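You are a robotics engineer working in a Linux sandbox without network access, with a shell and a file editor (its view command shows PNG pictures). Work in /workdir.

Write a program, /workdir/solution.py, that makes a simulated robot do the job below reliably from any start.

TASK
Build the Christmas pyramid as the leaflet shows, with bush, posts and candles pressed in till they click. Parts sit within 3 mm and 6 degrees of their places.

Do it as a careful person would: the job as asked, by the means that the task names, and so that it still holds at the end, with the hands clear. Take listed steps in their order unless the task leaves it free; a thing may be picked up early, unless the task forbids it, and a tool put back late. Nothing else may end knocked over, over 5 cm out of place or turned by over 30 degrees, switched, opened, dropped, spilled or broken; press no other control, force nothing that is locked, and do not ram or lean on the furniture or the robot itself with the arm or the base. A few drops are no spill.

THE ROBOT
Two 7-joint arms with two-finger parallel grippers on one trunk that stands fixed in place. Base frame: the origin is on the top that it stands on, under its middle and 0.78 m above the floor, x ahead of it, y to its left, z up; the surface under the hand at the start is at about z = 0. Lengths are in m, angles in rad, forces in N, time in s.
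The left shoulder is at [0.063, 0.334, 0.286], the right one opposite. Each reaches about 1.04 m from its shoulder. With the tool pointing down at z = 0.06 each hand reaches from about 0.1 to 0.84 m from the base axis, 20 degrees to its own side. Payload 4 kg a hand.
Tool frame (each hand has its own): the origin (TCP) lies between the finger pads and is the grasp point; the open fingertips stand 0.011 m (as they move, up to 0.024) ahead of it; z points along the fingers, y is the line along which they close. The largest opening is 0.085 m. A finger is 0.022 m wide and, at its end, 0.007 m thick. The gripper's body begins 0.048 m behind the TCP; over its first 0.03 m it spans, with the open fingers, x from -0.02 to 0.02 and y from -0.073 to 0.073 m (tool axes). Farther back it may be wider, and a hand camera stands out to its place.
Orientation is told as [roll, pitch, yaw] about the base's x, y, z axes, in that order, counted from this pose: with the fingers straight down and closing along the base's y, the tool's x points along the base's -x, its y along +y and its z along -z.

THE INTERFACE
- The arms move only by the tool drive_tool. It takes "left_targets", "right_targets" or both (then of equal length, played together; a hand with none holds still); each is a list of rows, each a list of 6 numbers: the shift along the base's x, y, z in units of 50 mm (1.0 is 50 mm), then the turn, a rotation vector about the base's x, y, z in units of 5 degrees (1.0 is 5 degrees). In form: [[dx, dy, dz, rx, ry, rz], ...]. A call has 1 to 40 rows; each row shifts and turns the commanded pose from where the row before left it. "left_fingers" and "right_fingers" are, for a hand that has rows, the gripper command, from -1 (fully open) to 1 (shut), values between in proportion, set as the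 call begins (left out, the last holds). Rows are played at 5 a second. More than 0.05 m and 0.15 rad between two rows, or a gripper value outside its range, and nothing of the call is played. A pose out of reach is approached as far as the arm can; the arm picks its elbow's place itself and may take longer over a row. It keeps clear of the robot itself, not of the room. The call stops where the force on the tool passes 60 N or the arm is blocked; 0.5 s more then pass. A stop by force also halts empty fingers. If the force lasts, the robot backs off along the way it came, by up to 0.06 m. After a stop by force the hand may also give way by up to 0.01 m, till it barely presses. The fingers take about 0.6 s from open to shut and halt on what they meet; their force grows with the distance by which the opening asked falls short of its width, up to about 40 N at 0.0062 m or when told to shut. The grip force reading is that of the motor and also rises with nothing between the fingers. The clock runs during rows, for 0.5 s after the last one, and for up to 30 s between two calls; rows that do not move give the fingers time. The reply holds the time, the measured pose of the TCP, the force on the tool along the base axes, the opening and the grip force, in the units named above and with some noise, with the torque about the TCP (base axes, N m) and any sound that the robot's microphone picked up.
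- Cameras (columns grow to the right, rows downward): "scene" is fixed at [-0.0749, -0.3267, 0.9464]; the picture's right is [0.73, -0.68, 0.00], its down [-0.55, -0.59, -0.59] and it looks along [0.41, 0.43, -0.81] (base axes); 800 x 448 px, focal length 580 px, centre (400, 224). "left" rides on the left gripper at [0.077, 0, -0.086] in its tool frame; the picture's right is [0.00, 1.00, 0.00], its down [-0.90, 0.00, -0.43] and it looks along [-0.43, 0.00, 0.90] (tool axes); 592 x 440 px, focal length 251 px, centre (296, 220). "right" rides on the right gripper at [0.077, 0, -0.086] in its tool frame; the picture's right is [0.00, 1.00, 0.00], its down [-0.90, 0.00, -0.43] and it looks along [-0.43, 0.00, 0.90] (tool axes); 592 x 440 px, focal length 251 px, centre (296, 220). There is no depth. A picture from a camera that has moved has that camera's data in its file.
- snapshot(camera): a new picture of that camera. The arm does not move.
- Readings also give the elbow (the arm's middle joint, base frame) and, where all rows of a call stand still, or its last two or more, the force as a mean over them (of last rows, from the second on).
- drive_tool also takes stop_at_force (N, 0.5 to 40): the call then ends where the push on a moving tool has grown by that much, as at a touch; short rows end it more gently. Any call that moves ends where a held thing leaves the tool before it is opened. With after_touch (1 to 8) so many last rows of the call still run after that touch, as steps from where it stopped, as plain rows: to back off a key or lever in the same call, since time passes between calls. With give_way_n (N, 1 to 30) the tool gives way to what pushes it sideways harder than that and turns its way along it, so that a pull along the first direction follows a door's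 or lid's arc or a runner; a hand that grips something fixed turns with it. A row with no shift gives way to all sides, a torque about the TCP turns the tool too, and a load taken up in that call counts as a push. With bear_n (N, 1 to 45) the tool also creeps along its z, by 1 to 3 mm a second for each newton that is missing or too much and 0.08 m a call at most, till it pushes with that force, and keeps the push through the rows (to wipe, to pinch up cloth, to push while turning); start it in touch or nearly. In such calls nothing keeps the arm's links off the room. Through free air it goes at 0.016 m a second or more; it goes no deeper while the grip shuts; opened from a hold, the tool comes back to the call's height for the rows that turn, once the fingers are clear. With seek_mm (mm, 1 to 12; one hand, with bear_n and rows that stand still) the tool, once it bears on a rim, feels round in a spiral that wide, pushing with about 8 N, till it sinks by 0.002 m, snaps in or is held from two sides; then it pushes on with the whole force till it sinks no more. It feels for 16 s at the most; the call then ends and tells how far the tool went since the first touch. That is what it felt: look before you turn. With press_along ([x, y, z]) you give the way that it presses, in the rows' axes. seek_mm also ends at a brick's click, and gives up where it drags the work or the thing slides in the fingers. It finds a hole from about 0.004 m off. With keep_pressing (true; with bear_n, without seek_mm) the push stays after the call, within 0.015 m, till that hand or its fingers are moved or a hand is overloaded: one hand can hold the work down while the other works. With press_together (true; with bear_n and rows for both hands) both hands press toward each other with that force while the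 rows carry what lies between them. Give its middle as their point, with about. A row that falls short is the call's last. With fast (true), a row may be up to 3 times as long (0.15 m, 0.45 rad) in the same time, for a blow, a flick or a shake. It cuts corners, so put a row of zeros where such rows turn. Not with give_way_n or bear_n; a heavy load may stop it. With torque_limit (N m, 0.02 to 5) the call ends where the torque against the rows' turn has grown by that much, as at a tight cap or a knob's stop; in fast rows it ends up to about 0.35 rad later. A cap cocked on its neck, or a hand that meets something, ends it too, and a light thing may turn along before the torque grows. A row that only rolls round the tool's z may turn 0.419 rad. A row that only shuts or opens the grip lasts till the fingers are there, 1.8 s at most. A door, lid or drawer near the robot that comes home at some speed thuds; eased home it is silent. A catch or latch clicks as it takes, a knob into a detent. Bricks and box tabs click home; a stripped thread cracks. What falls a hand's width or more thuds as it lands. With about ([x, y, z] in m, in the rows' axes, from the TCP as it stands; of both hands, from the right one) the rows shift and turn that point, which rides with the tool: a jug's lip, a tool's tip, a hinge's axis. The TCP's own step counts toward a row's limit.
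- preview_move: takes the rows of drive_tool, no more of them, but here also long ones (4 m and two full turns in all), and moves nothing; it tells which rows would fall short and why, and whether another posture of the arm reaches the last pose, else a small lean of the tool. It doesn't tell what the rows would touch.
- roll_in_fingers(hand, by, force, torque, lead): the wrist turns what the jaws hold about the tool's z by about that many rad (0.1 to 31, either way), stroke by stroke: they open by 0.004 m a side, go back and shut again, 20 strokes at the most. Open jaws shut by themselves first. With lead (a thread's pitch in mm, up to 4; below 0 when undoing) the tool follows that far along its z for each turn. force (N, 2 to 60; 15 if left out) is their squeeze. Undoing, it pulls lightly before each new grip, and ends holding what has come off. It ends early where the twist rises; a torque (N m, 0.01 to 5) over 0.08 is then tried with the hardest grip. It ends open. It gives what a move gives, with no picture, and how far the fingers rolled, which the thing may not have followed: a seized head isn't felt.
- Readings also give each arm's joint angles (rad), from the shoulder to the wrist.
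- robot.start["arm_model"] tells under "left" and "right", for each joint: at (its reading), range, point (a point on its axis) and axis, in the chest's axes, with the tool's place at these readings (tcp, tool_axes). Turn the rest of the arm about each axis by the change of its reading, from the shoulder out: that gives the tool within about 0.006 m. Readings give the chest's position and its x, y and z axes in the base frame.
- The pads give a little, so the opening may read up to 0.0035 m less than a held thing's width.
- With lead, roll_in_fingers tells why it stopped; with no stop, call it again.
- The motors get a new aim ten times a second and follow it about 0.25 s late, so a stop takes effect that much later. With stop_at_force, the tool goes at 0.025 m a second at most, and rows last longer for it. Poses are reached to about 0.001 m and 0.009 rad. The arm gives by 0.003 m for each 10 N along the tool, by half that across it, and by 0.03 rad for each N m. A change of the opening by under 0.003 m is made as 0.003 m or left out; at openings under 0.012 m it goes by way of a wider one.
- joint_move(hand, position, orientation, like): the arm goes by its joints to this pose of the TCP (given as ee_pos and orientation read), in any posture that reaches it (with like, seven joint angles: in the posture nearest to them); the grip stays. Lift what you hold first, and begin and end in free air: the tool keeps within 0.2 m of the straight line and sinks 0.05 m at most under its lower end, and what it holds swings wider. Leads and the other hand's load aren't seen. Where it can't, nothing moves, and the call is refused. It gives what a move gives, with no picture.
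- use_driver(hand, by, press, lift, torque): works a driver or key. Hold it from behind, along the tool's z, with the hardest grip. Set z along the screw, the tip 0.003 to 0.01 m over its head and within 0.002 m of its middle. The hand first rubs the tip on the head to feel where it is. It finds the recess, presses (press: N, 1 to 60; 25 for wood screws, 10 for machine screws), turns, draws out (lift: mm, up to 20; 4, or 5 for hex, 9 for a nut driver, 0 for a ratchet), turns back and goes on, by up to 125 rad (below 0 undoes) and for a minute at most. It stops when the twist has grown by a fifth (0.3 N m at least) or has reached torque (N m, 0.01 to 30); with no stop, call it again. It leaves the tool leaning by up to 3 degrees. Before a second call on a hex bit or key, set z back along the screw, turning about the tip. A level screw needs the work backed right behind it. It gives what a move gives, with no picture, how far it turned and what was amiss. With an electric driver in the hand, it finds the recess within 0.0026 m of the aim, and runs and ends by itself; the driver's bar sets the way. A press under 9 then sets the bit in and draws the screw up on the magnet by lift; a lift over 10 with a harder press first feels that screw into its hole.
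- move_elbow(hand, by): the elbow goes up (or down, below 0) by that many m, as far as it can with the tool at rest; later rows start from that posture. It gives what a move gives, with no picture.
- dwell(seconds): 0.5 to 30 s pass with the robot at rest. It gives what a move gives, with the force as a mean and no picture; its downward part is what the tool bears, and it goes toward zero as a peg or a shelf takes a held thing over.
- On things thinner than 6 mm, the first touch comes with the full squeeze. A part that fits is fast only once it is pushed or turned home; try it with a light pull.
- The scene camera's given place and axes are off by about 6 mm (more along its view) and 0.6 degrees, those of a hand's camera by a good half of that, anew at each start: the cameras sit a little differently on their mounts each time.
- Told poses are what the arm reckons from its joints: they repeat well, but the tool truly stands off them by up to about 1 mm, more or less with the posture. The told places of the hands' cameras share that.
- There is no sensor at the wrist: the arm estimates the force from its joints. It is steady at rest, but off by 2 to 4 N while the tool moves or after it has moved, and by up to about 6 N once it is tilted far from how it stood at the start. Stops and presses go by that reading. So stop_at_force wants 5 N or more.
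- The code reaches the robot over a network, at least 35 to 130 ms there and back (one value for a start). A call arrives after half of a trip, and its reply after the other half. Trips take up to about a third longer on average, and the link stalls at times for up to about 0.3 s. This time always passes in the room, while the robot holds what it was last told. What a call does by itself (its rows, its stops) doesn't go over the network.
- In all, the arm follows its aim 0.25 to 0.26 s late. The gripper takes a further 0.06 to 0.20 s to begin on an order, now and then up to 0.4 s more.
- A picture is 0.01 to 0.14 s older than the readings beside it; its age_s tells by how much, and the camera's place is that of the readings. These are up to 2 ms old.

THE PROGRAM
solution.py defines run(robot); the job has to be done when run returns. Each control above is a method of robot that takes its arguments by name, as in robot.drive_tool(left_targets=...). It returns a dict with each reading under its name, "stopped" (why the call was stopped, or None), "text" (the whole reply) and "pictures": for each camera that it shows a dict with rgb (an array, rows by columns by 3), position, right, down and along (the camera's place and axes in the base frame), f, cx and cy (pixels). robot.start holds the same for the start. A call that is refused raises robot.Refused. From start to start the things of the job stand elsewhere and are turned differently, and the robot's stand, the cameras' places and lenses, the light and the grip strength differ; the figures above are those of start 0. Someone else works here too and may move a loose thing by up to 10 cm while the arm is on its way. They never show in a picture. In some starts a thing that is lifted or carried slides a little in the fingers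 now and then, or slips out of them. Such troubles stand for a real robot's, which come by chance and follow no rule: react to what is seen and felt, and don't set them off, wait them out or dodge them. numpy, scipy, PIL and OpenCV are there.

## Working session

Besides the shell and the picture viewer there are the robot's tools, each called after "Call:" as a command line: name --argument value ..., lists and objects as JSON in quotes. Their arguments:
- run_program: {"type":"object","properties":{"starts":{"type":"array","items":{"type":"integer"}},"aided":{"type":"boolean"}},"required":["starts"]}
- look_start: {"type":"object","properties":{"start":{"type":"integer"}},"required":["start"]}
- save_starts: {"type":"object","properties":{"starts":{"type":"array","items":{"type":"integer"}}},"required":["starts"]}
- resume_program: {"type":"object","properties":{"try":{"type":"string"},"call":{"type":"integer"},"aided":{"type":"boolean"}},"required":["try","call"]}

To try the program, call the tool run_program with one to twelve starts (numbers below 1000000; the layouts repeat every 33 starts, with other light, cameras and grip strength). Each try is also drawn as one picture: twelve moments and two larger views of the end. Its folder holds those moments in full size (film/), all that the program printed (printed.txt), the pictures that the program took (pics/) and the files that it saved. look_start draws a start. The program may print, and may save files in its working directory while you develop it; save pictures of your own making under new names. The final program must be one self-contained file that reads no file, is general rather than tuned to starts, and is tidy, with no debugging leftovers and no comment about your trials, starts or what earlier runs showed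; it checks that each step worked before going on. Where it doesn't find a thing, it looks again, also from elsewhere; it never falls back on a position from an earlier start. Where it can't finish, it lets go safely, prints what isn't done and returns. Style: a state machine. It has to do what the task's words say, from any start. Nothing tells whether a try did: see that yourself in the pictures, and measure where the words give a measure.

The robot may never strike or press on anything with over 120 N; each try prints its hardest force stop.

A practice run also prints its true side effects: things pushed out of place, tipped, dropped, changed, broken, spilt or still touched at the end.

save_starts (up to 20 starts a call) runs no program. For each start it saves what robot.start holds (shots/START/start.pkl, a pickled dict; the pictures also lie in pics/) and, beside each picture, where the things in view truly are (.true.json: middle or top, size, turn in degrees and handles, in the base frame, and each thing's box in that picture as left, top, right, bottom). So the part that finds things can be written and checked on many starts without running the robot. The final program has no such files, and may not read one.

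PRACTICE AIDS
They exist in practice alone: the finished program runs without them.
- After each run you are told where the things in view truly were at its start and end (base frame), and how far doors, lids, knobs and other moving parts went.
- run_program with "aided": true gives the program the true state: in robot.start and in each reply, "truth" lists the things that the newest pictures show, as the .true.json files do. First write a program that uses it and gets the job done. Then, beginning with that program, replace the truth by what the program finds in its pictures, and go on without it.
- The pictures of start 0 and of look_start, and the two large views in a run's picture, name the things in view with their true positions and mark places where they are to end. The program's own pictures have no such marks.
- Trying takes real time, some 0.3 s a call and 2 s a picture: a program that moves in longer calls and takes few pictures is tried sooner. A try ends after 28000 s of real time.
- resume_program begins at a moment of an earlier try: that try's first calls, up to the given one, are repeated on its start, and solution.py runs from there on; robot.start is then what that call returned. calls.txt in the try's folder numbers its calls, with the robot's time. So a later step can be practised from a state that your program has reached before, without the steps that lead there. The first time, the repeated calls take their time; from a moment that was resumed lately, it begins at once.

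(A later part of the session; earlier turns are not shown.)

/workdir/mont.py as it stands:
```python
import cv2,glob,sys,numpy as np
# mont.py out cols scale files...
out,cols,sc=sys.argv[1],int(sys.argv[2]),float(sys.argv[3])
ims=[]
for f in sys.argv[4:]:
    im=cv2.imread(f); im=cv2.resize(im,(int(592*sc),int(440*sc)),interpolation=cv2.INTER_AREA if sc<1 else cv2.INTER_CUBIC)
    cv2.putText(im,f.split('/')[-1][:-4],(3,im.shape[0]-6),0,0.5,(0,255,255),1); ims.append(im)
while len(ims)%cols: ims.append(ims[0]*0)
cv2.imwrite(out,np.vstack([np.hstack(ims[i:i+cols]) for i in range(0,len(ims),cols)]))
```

View /workdir/v/a.jpg

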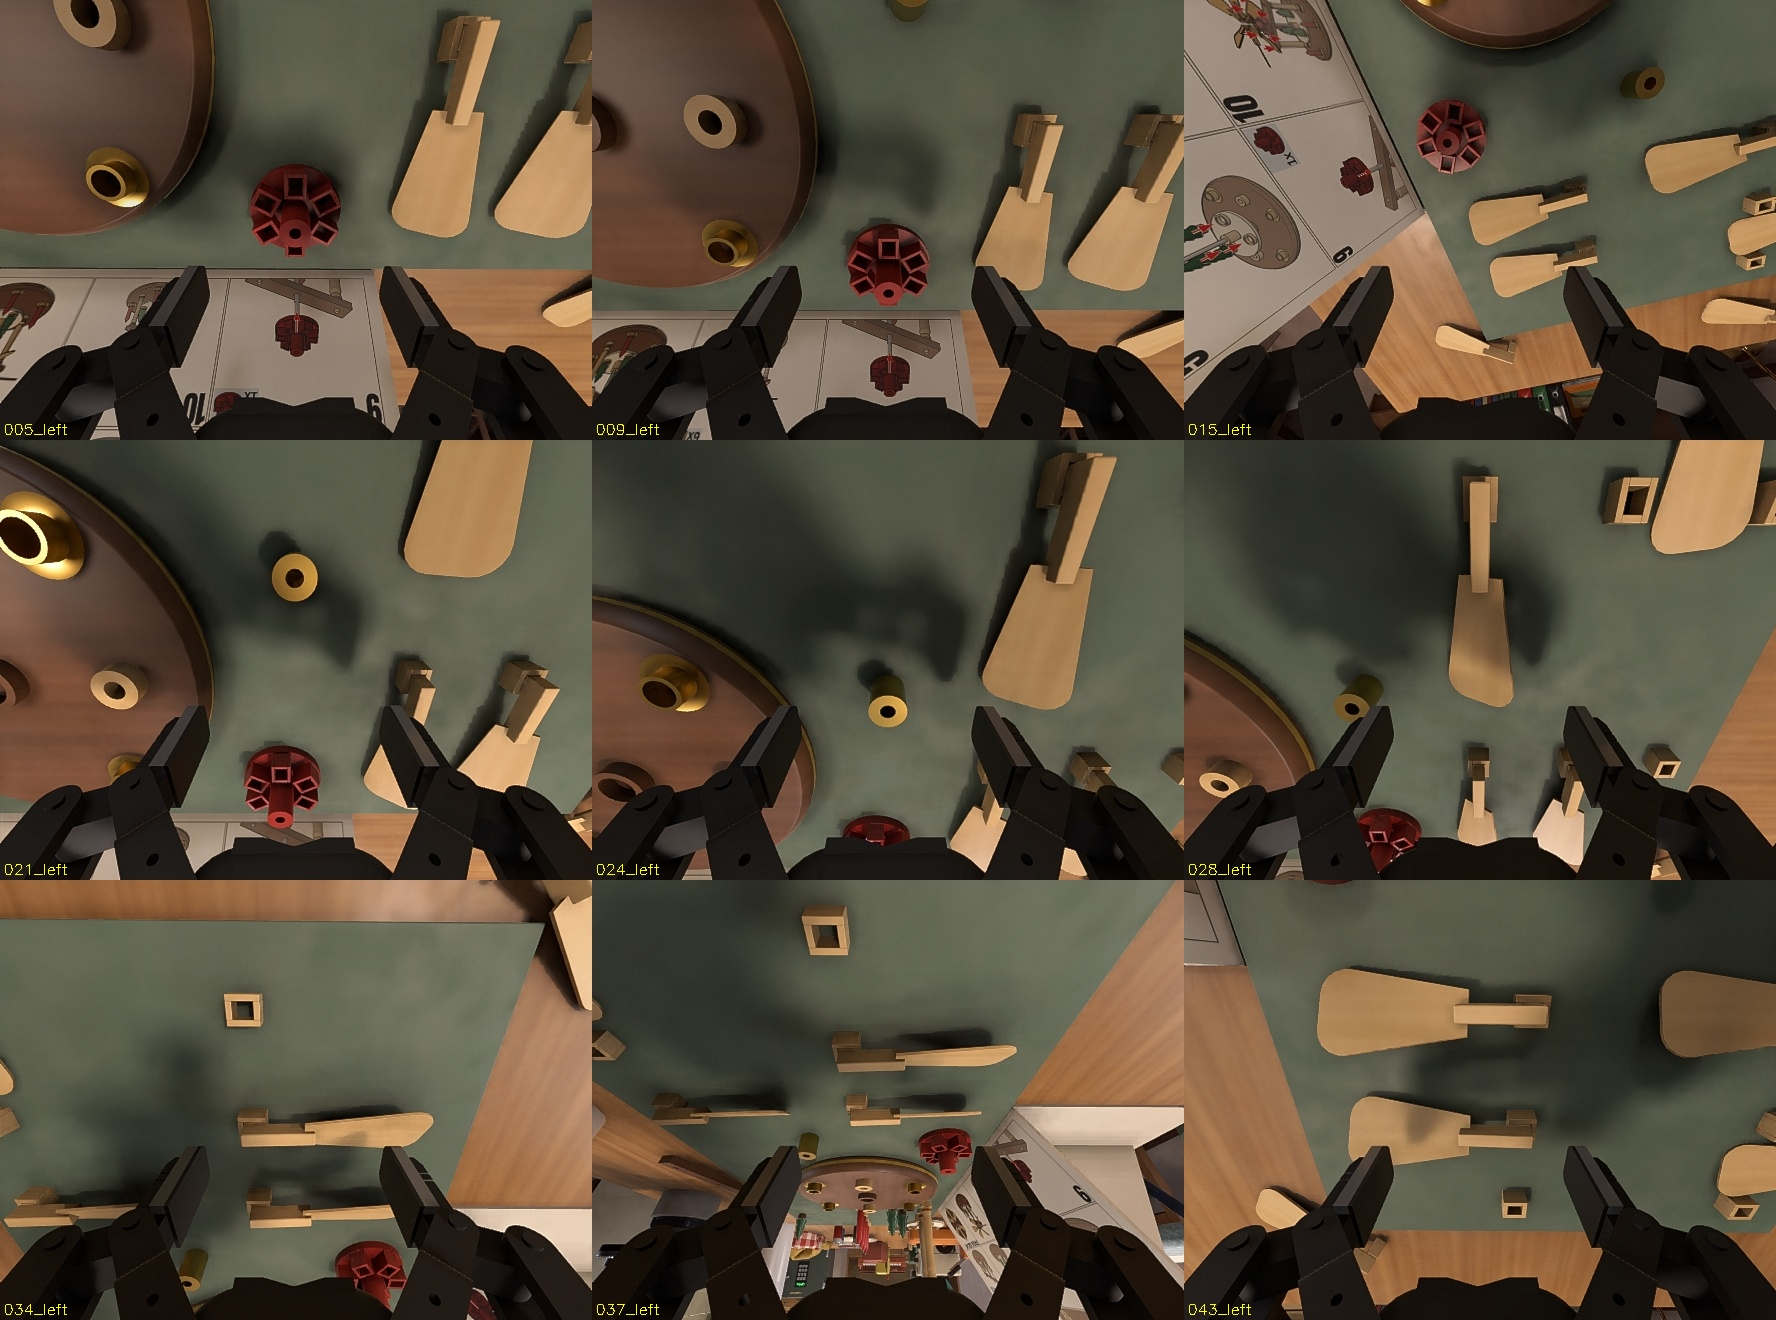

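View /workdir/v/b.jpg

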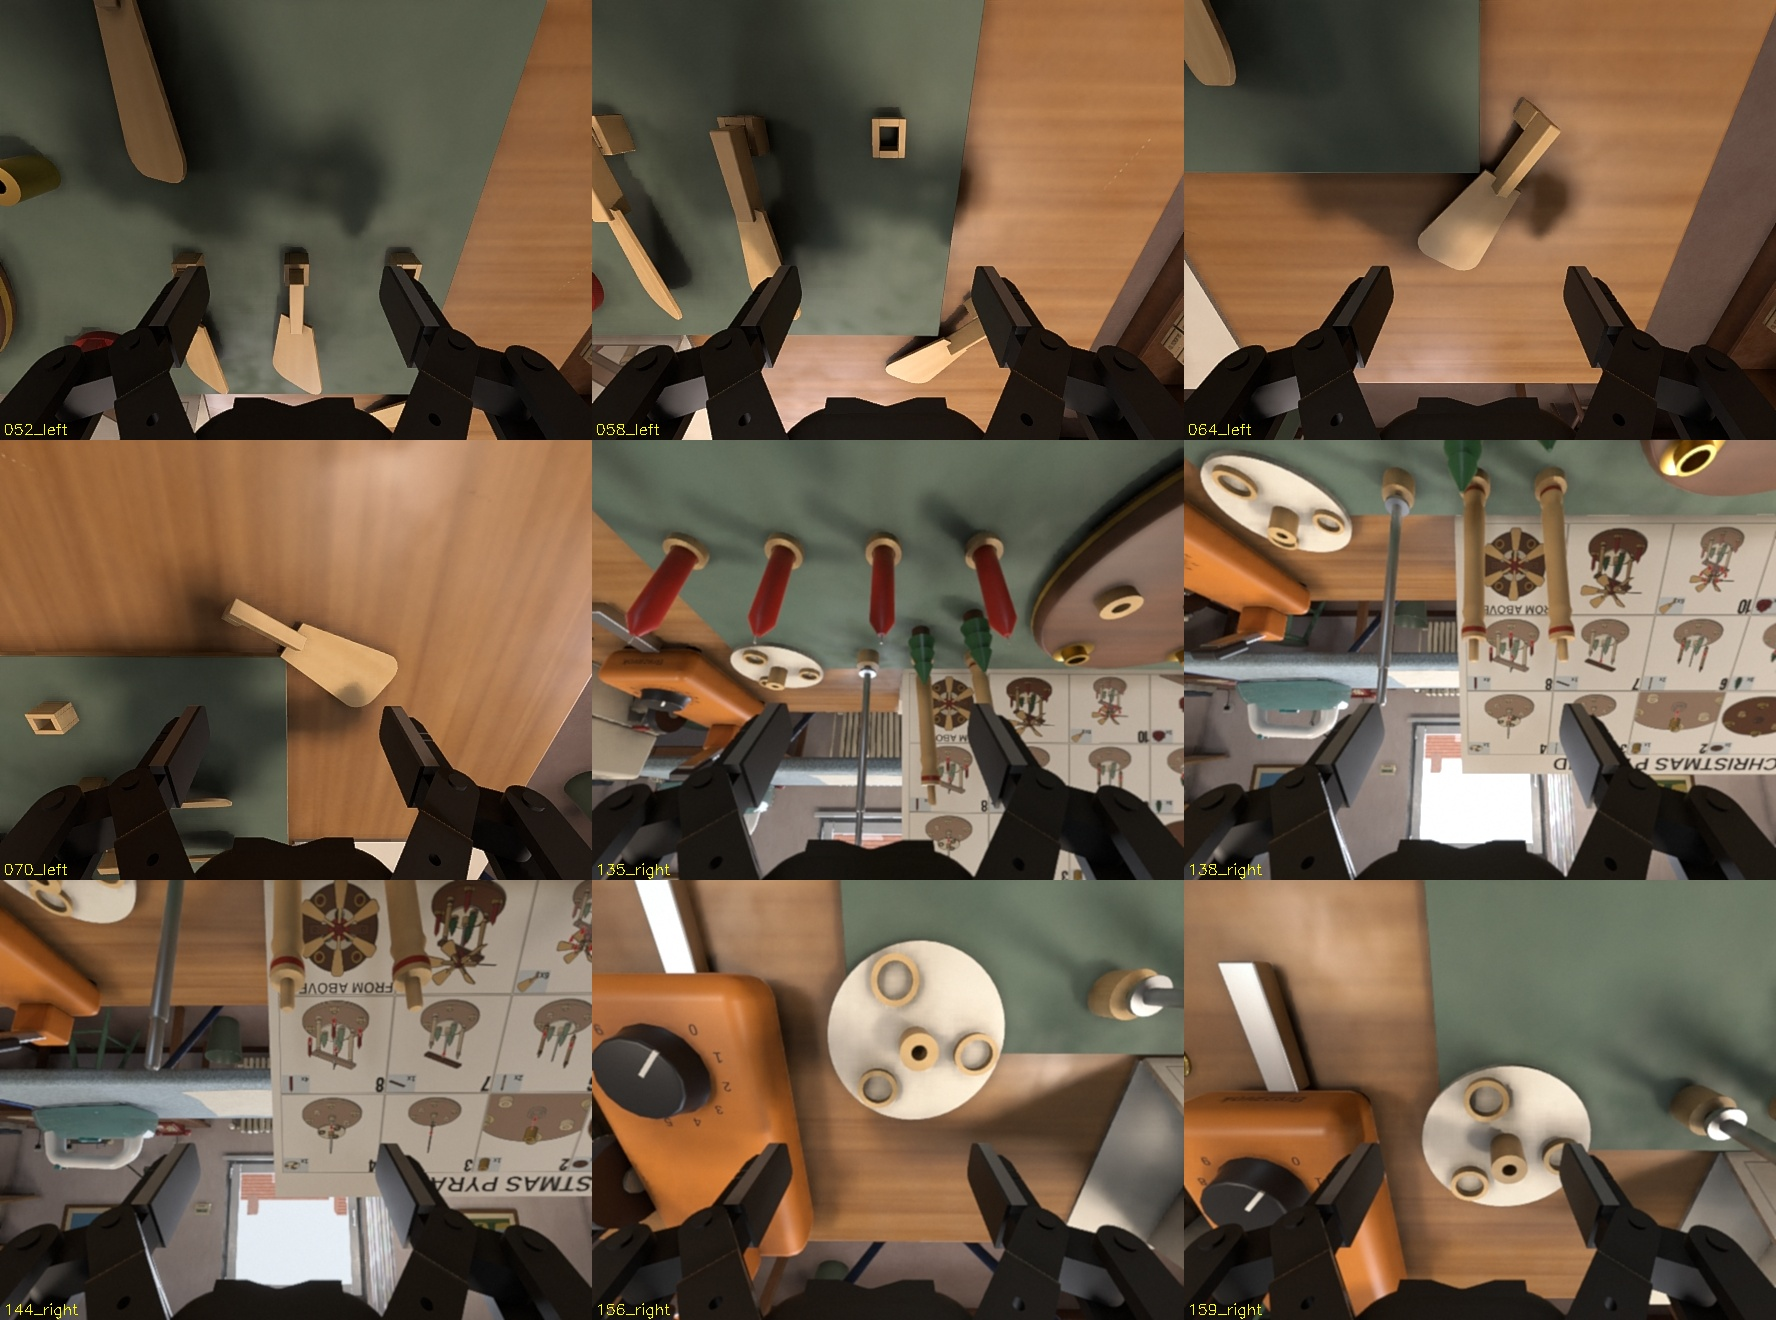

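```bash
cd /workdir
cat > dev/k.py <<'E'
import pickle,numpy as np
from scipy.spatial.transform import Rotation as Rot
np.set_printoptions(precision=4,suppress=True,linewidth=150)
for s in (0,7):
  d=pickle.load(open(f'shots/{s}/start.pkl','rb'))
  for h in ('left','right'):
    m=d['arm_model'][h]
    T=np.eye(4); P=[];A=[]
    for i in range(7):
        a=np.array(m['axis'][i]);a/=np.linalg.norm(a);p=np.array(m['point'][i])
        P.append(T[:3,:3]@p+T[:3,3]);A.append(T[:3,:3]@a)
        R=Rot.from_rotvec(a*(0-m['at'][i])).as_matrix();E=np.eye(4);E[:3,:3]=R;E[:3,3]=p-R@p
        T=T@E
    if s==0: print(h);print(np.c_[P,A])
    print(T[:3,:3]@m['tcp']+T[:3,3], (T[:3,:3]@np.array(m['tool_axes']).T).T.ravel())
for s in range(33):
  d=pickle.load(open(f'shots/{s}/start.pkl','rb'))
  print(s,np.round(d['left_joint angles'],1),np.round(d['right_joint angles'],1))
E
python3 dev/k.py
```

```text
left
[[ 0.06    0.33   -0.1283  0.      0.     -1.    ]
 [ 0.06    0.3354  0.     -0.0001  1.      0.    ]
 [ 0.06    0.3418  0.2105  0.      0.      1.    ]
 [ 0.0599  0.3354  0.4208 -0.      1.     -0.    ]
 [ 0.06    0.329   0.6293 -0.0001  0.      1.    ]
 [ 0.06    0.3288  0.7352 -0.      1.     -0.    ]
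 [ 0.0599  0.3287  0.9026 -0.0001 -0.      1.    ]]
[0.0599 0.3287 1.0447] [-1.      0.0001 -0.0001 -0.     -1.     -0.     -0.0001 -0.      1.    ]
right
[[ 0.06   -0.33   -0.1283  0.      0.      1.    ]
 [ 0.06   -0.3354  0.     -0.      1.      0.    ]
 [ 0.06   -0.3417  0.2104 -0.0001 -0.     -1.    ]
 [ 0.06   -0.3354  0.4209  0.      1.     -0.    ]
 [ 0.0601 -0.329   0.6292 -0.0001 -0.     -1.    ]
 [ 0.0601 -0.3288  0.7352 -0.      1.      0.    ]
 [ 0.0601 -0.3286  0.9027 -0.      0.0001 -1.    ]]
[ 0.0601 -0.3285  1.0447] [-1.     -0.      0.      0.     -1.     -0.0001  0.     -0.0001  1.    ]
[0.0599 0.3287 1.0447] [-1.      0.0001 -0.0001 -0.0001 -1.      0.     -0.0001  0.      1.    ]
[ 0.0599 -0.3288  1.0446] [-1.     -0.0001  0.0001  0.0001 -1.      0.      0.0001  0.      1.    ]
0 [ 0.6  0.6  1.3  1.6 -0.6  1.4 -2.4] [ 0.4  0.4 -0.3  1.2  0.1  1.5  2.5]
1 [ 0.3  0.6 -0.4  1.   0.2  1.6  2.5] [-0.8  0.5 -1.4  1.5  0.5  1.6  2.5]
2 [ 0.3  0.4 -0.4  1.4  0.2  1.4  2.5] [-0.8  0.7 -1.5  1.6  0.7  1.5  2.4]
3 [-0.9  0.5 -1.5  1.6  0.5  1.5  2.5] [ 0.6  0.5 -0.1  1.4  0.1  1.3  2.4]
4 [ 0.2  0.4 -0.4  1.4  0.2  1.4  2.4] [-0.7  0.6 -1.3  1.6  0.6  1.4  2.5]
5 [ 0.2  0.4  1.   1.5 -0.4  1.4 -2.4] [ 0.8  0.3 -0.   1.4  0.   1.4  2.3]
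6 [ 0.3  0.5 -0.4  1.4  0.2  1.3  2.4] [-0.7  0.7 -1.5  1.6  0.7  1.4  2.3]
7 [ 0.3  0.6 -0.4  0.9  0.2  1.6  2.5] [ 0.7  0.5  1.2  1.4 -0.5  1.5 -2.6]
8 [ 0.1  0.2  0.5  1.5 -0.1  1.4 -2.8] [ 0.7  0.3 -0.1  1.4  0.   1.4  2.4]
9 [ 0.1  0.4 -0.5  1.5  0.2  1.3  2.4] [-0.5  0.5 -1.1  1.5  0.4  1.4  2.6]
10 [-0.9  0.6 -1.5  1.7  0.6  1.4  2.5] [ 0.4  0.4 -0.3  1.3  0.1  1.5  2.5]
11 [ 0.2  0.3 -0.4  1.4  0.1  1.5  2.6] [-0.6  0.6 -1.4  1.4  0.6  1.6  2.4]
12 [ 0.3  0.4 -0.4  1.3  0.1  1.5  2.5] [ 0.5  0.4  1.1  1.6 -0.4  1.4 -2.6]
13 [ 0.1  0.5  0.7  1.5 -0.3  1.3 -2.5] [ 0.2  0.6 -0.5  1.2  0.3  1.4  2.5]
14 [-0.9  0.6 -1.5  1.7  0.6  1.5  2.4] [ 0.2  0.4 -0.5  1.4  0.2  1.3  2.4]
15 [ 0.2  0.4 -0.5  1.4  0.2  1.3  2.4] [-0.8  0.6 -1.5  1.5  0.6  1.6  2.5]
16 [ 2.  -0.7  1.2  1.6  0.7  1.8  2.4] [ 0.7  0.4 -0.1  1.5  0.   1.3  2.3]
17 [ 0.3  0.5 -0.4  1.4  0.2  1.3  2.4] [ 2.  -0.5  1.2  1.8  0.5  1.5  2.3]
18 [ 0.3  0.4 -0.4  1.3  0.1  1.4  2.5] [-1.2  0.4 -0.3  1.5  0.1  1.3 -2.3]
19 [ 0.3  0.6 -0.4  0.9  0.2  1.6  2.5] [ 0.5  0.5  1.   1.6 -0.4  1.3 -2.6]
20 [ 2.1 -0.8  1.1  1.7  0.8  1.8  2.3] [ 0.8  0.3 -0.   1.3  0.   1.5  2.3]
21 [ 0.3  0.4 -0.5  1.4  0.2  1.3  2.4] [-0.8  0.7 -1.5  1.6  0.7  1.5  2.4]
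22 [-0.6  0.5 -1.2  1.5  0.5  1.5  2.6] [-0.3  0.3 -0.9  1.4  0.3  1.5  2.5]
23 [ 0.6  0.4  1.2  1.7 -0.4  1.3 -2.4] [ 0.3  0.4 -0.4  1.4  0.2  1.4  2.4]
24 [ 0.4  0.6 -0.4  0.9  0.2  1.6  2.5] [-0.7  0.6 -1.4  1.5  0.6  1.5  2.4]
25 [ 0.3  0.5 -0.6  1.1  0.3  1.6  2.3] [-0.7  0.6 -1.4  1.5  0.6  1.5  2.4]
26 [ 0.2  0.3  0.6  1.7 -0.1  1.2 -2.7] [ 0.8  0.4 -0.   1.5  0.   1.2  2.3]
27 [ 0.4  0.6 -0.4  1.   0.2  1.5  2.5] [-0.9  0.7 -1.6  1.6  0.7  1.5  2.4]
28 [ 0.3  0.6 -0.4  1.   0.2  1.6  2.5] [ 2.  -0.5  1.2  1.7  0.5  1.6  2.3]
29 [ 0.1  0.3  0.6  1.5 -0.2  1.4 -2.7] [ 0.3  0.4 -0.4  1.4  0.2  1.3  2.4]
30 [ 0.2  0.2  0.5  1.5 -0.1  1.5 -2.8] [ 0.8  0.4 -0.   1.5  0.   1.3  2.3]
31 [ 0.3  0.4 -0.4  1.3  0.1  1.4  2.5] [ 0.6  0.4  1.1  1.6 -0.4  1.4 -2.6]
32 [ 0.2  0.4 -0.4  1.5  0.2  1.3  2.5] [-0.9  0.7 -1.6  1.6  0.7  1.6  2.4]
```

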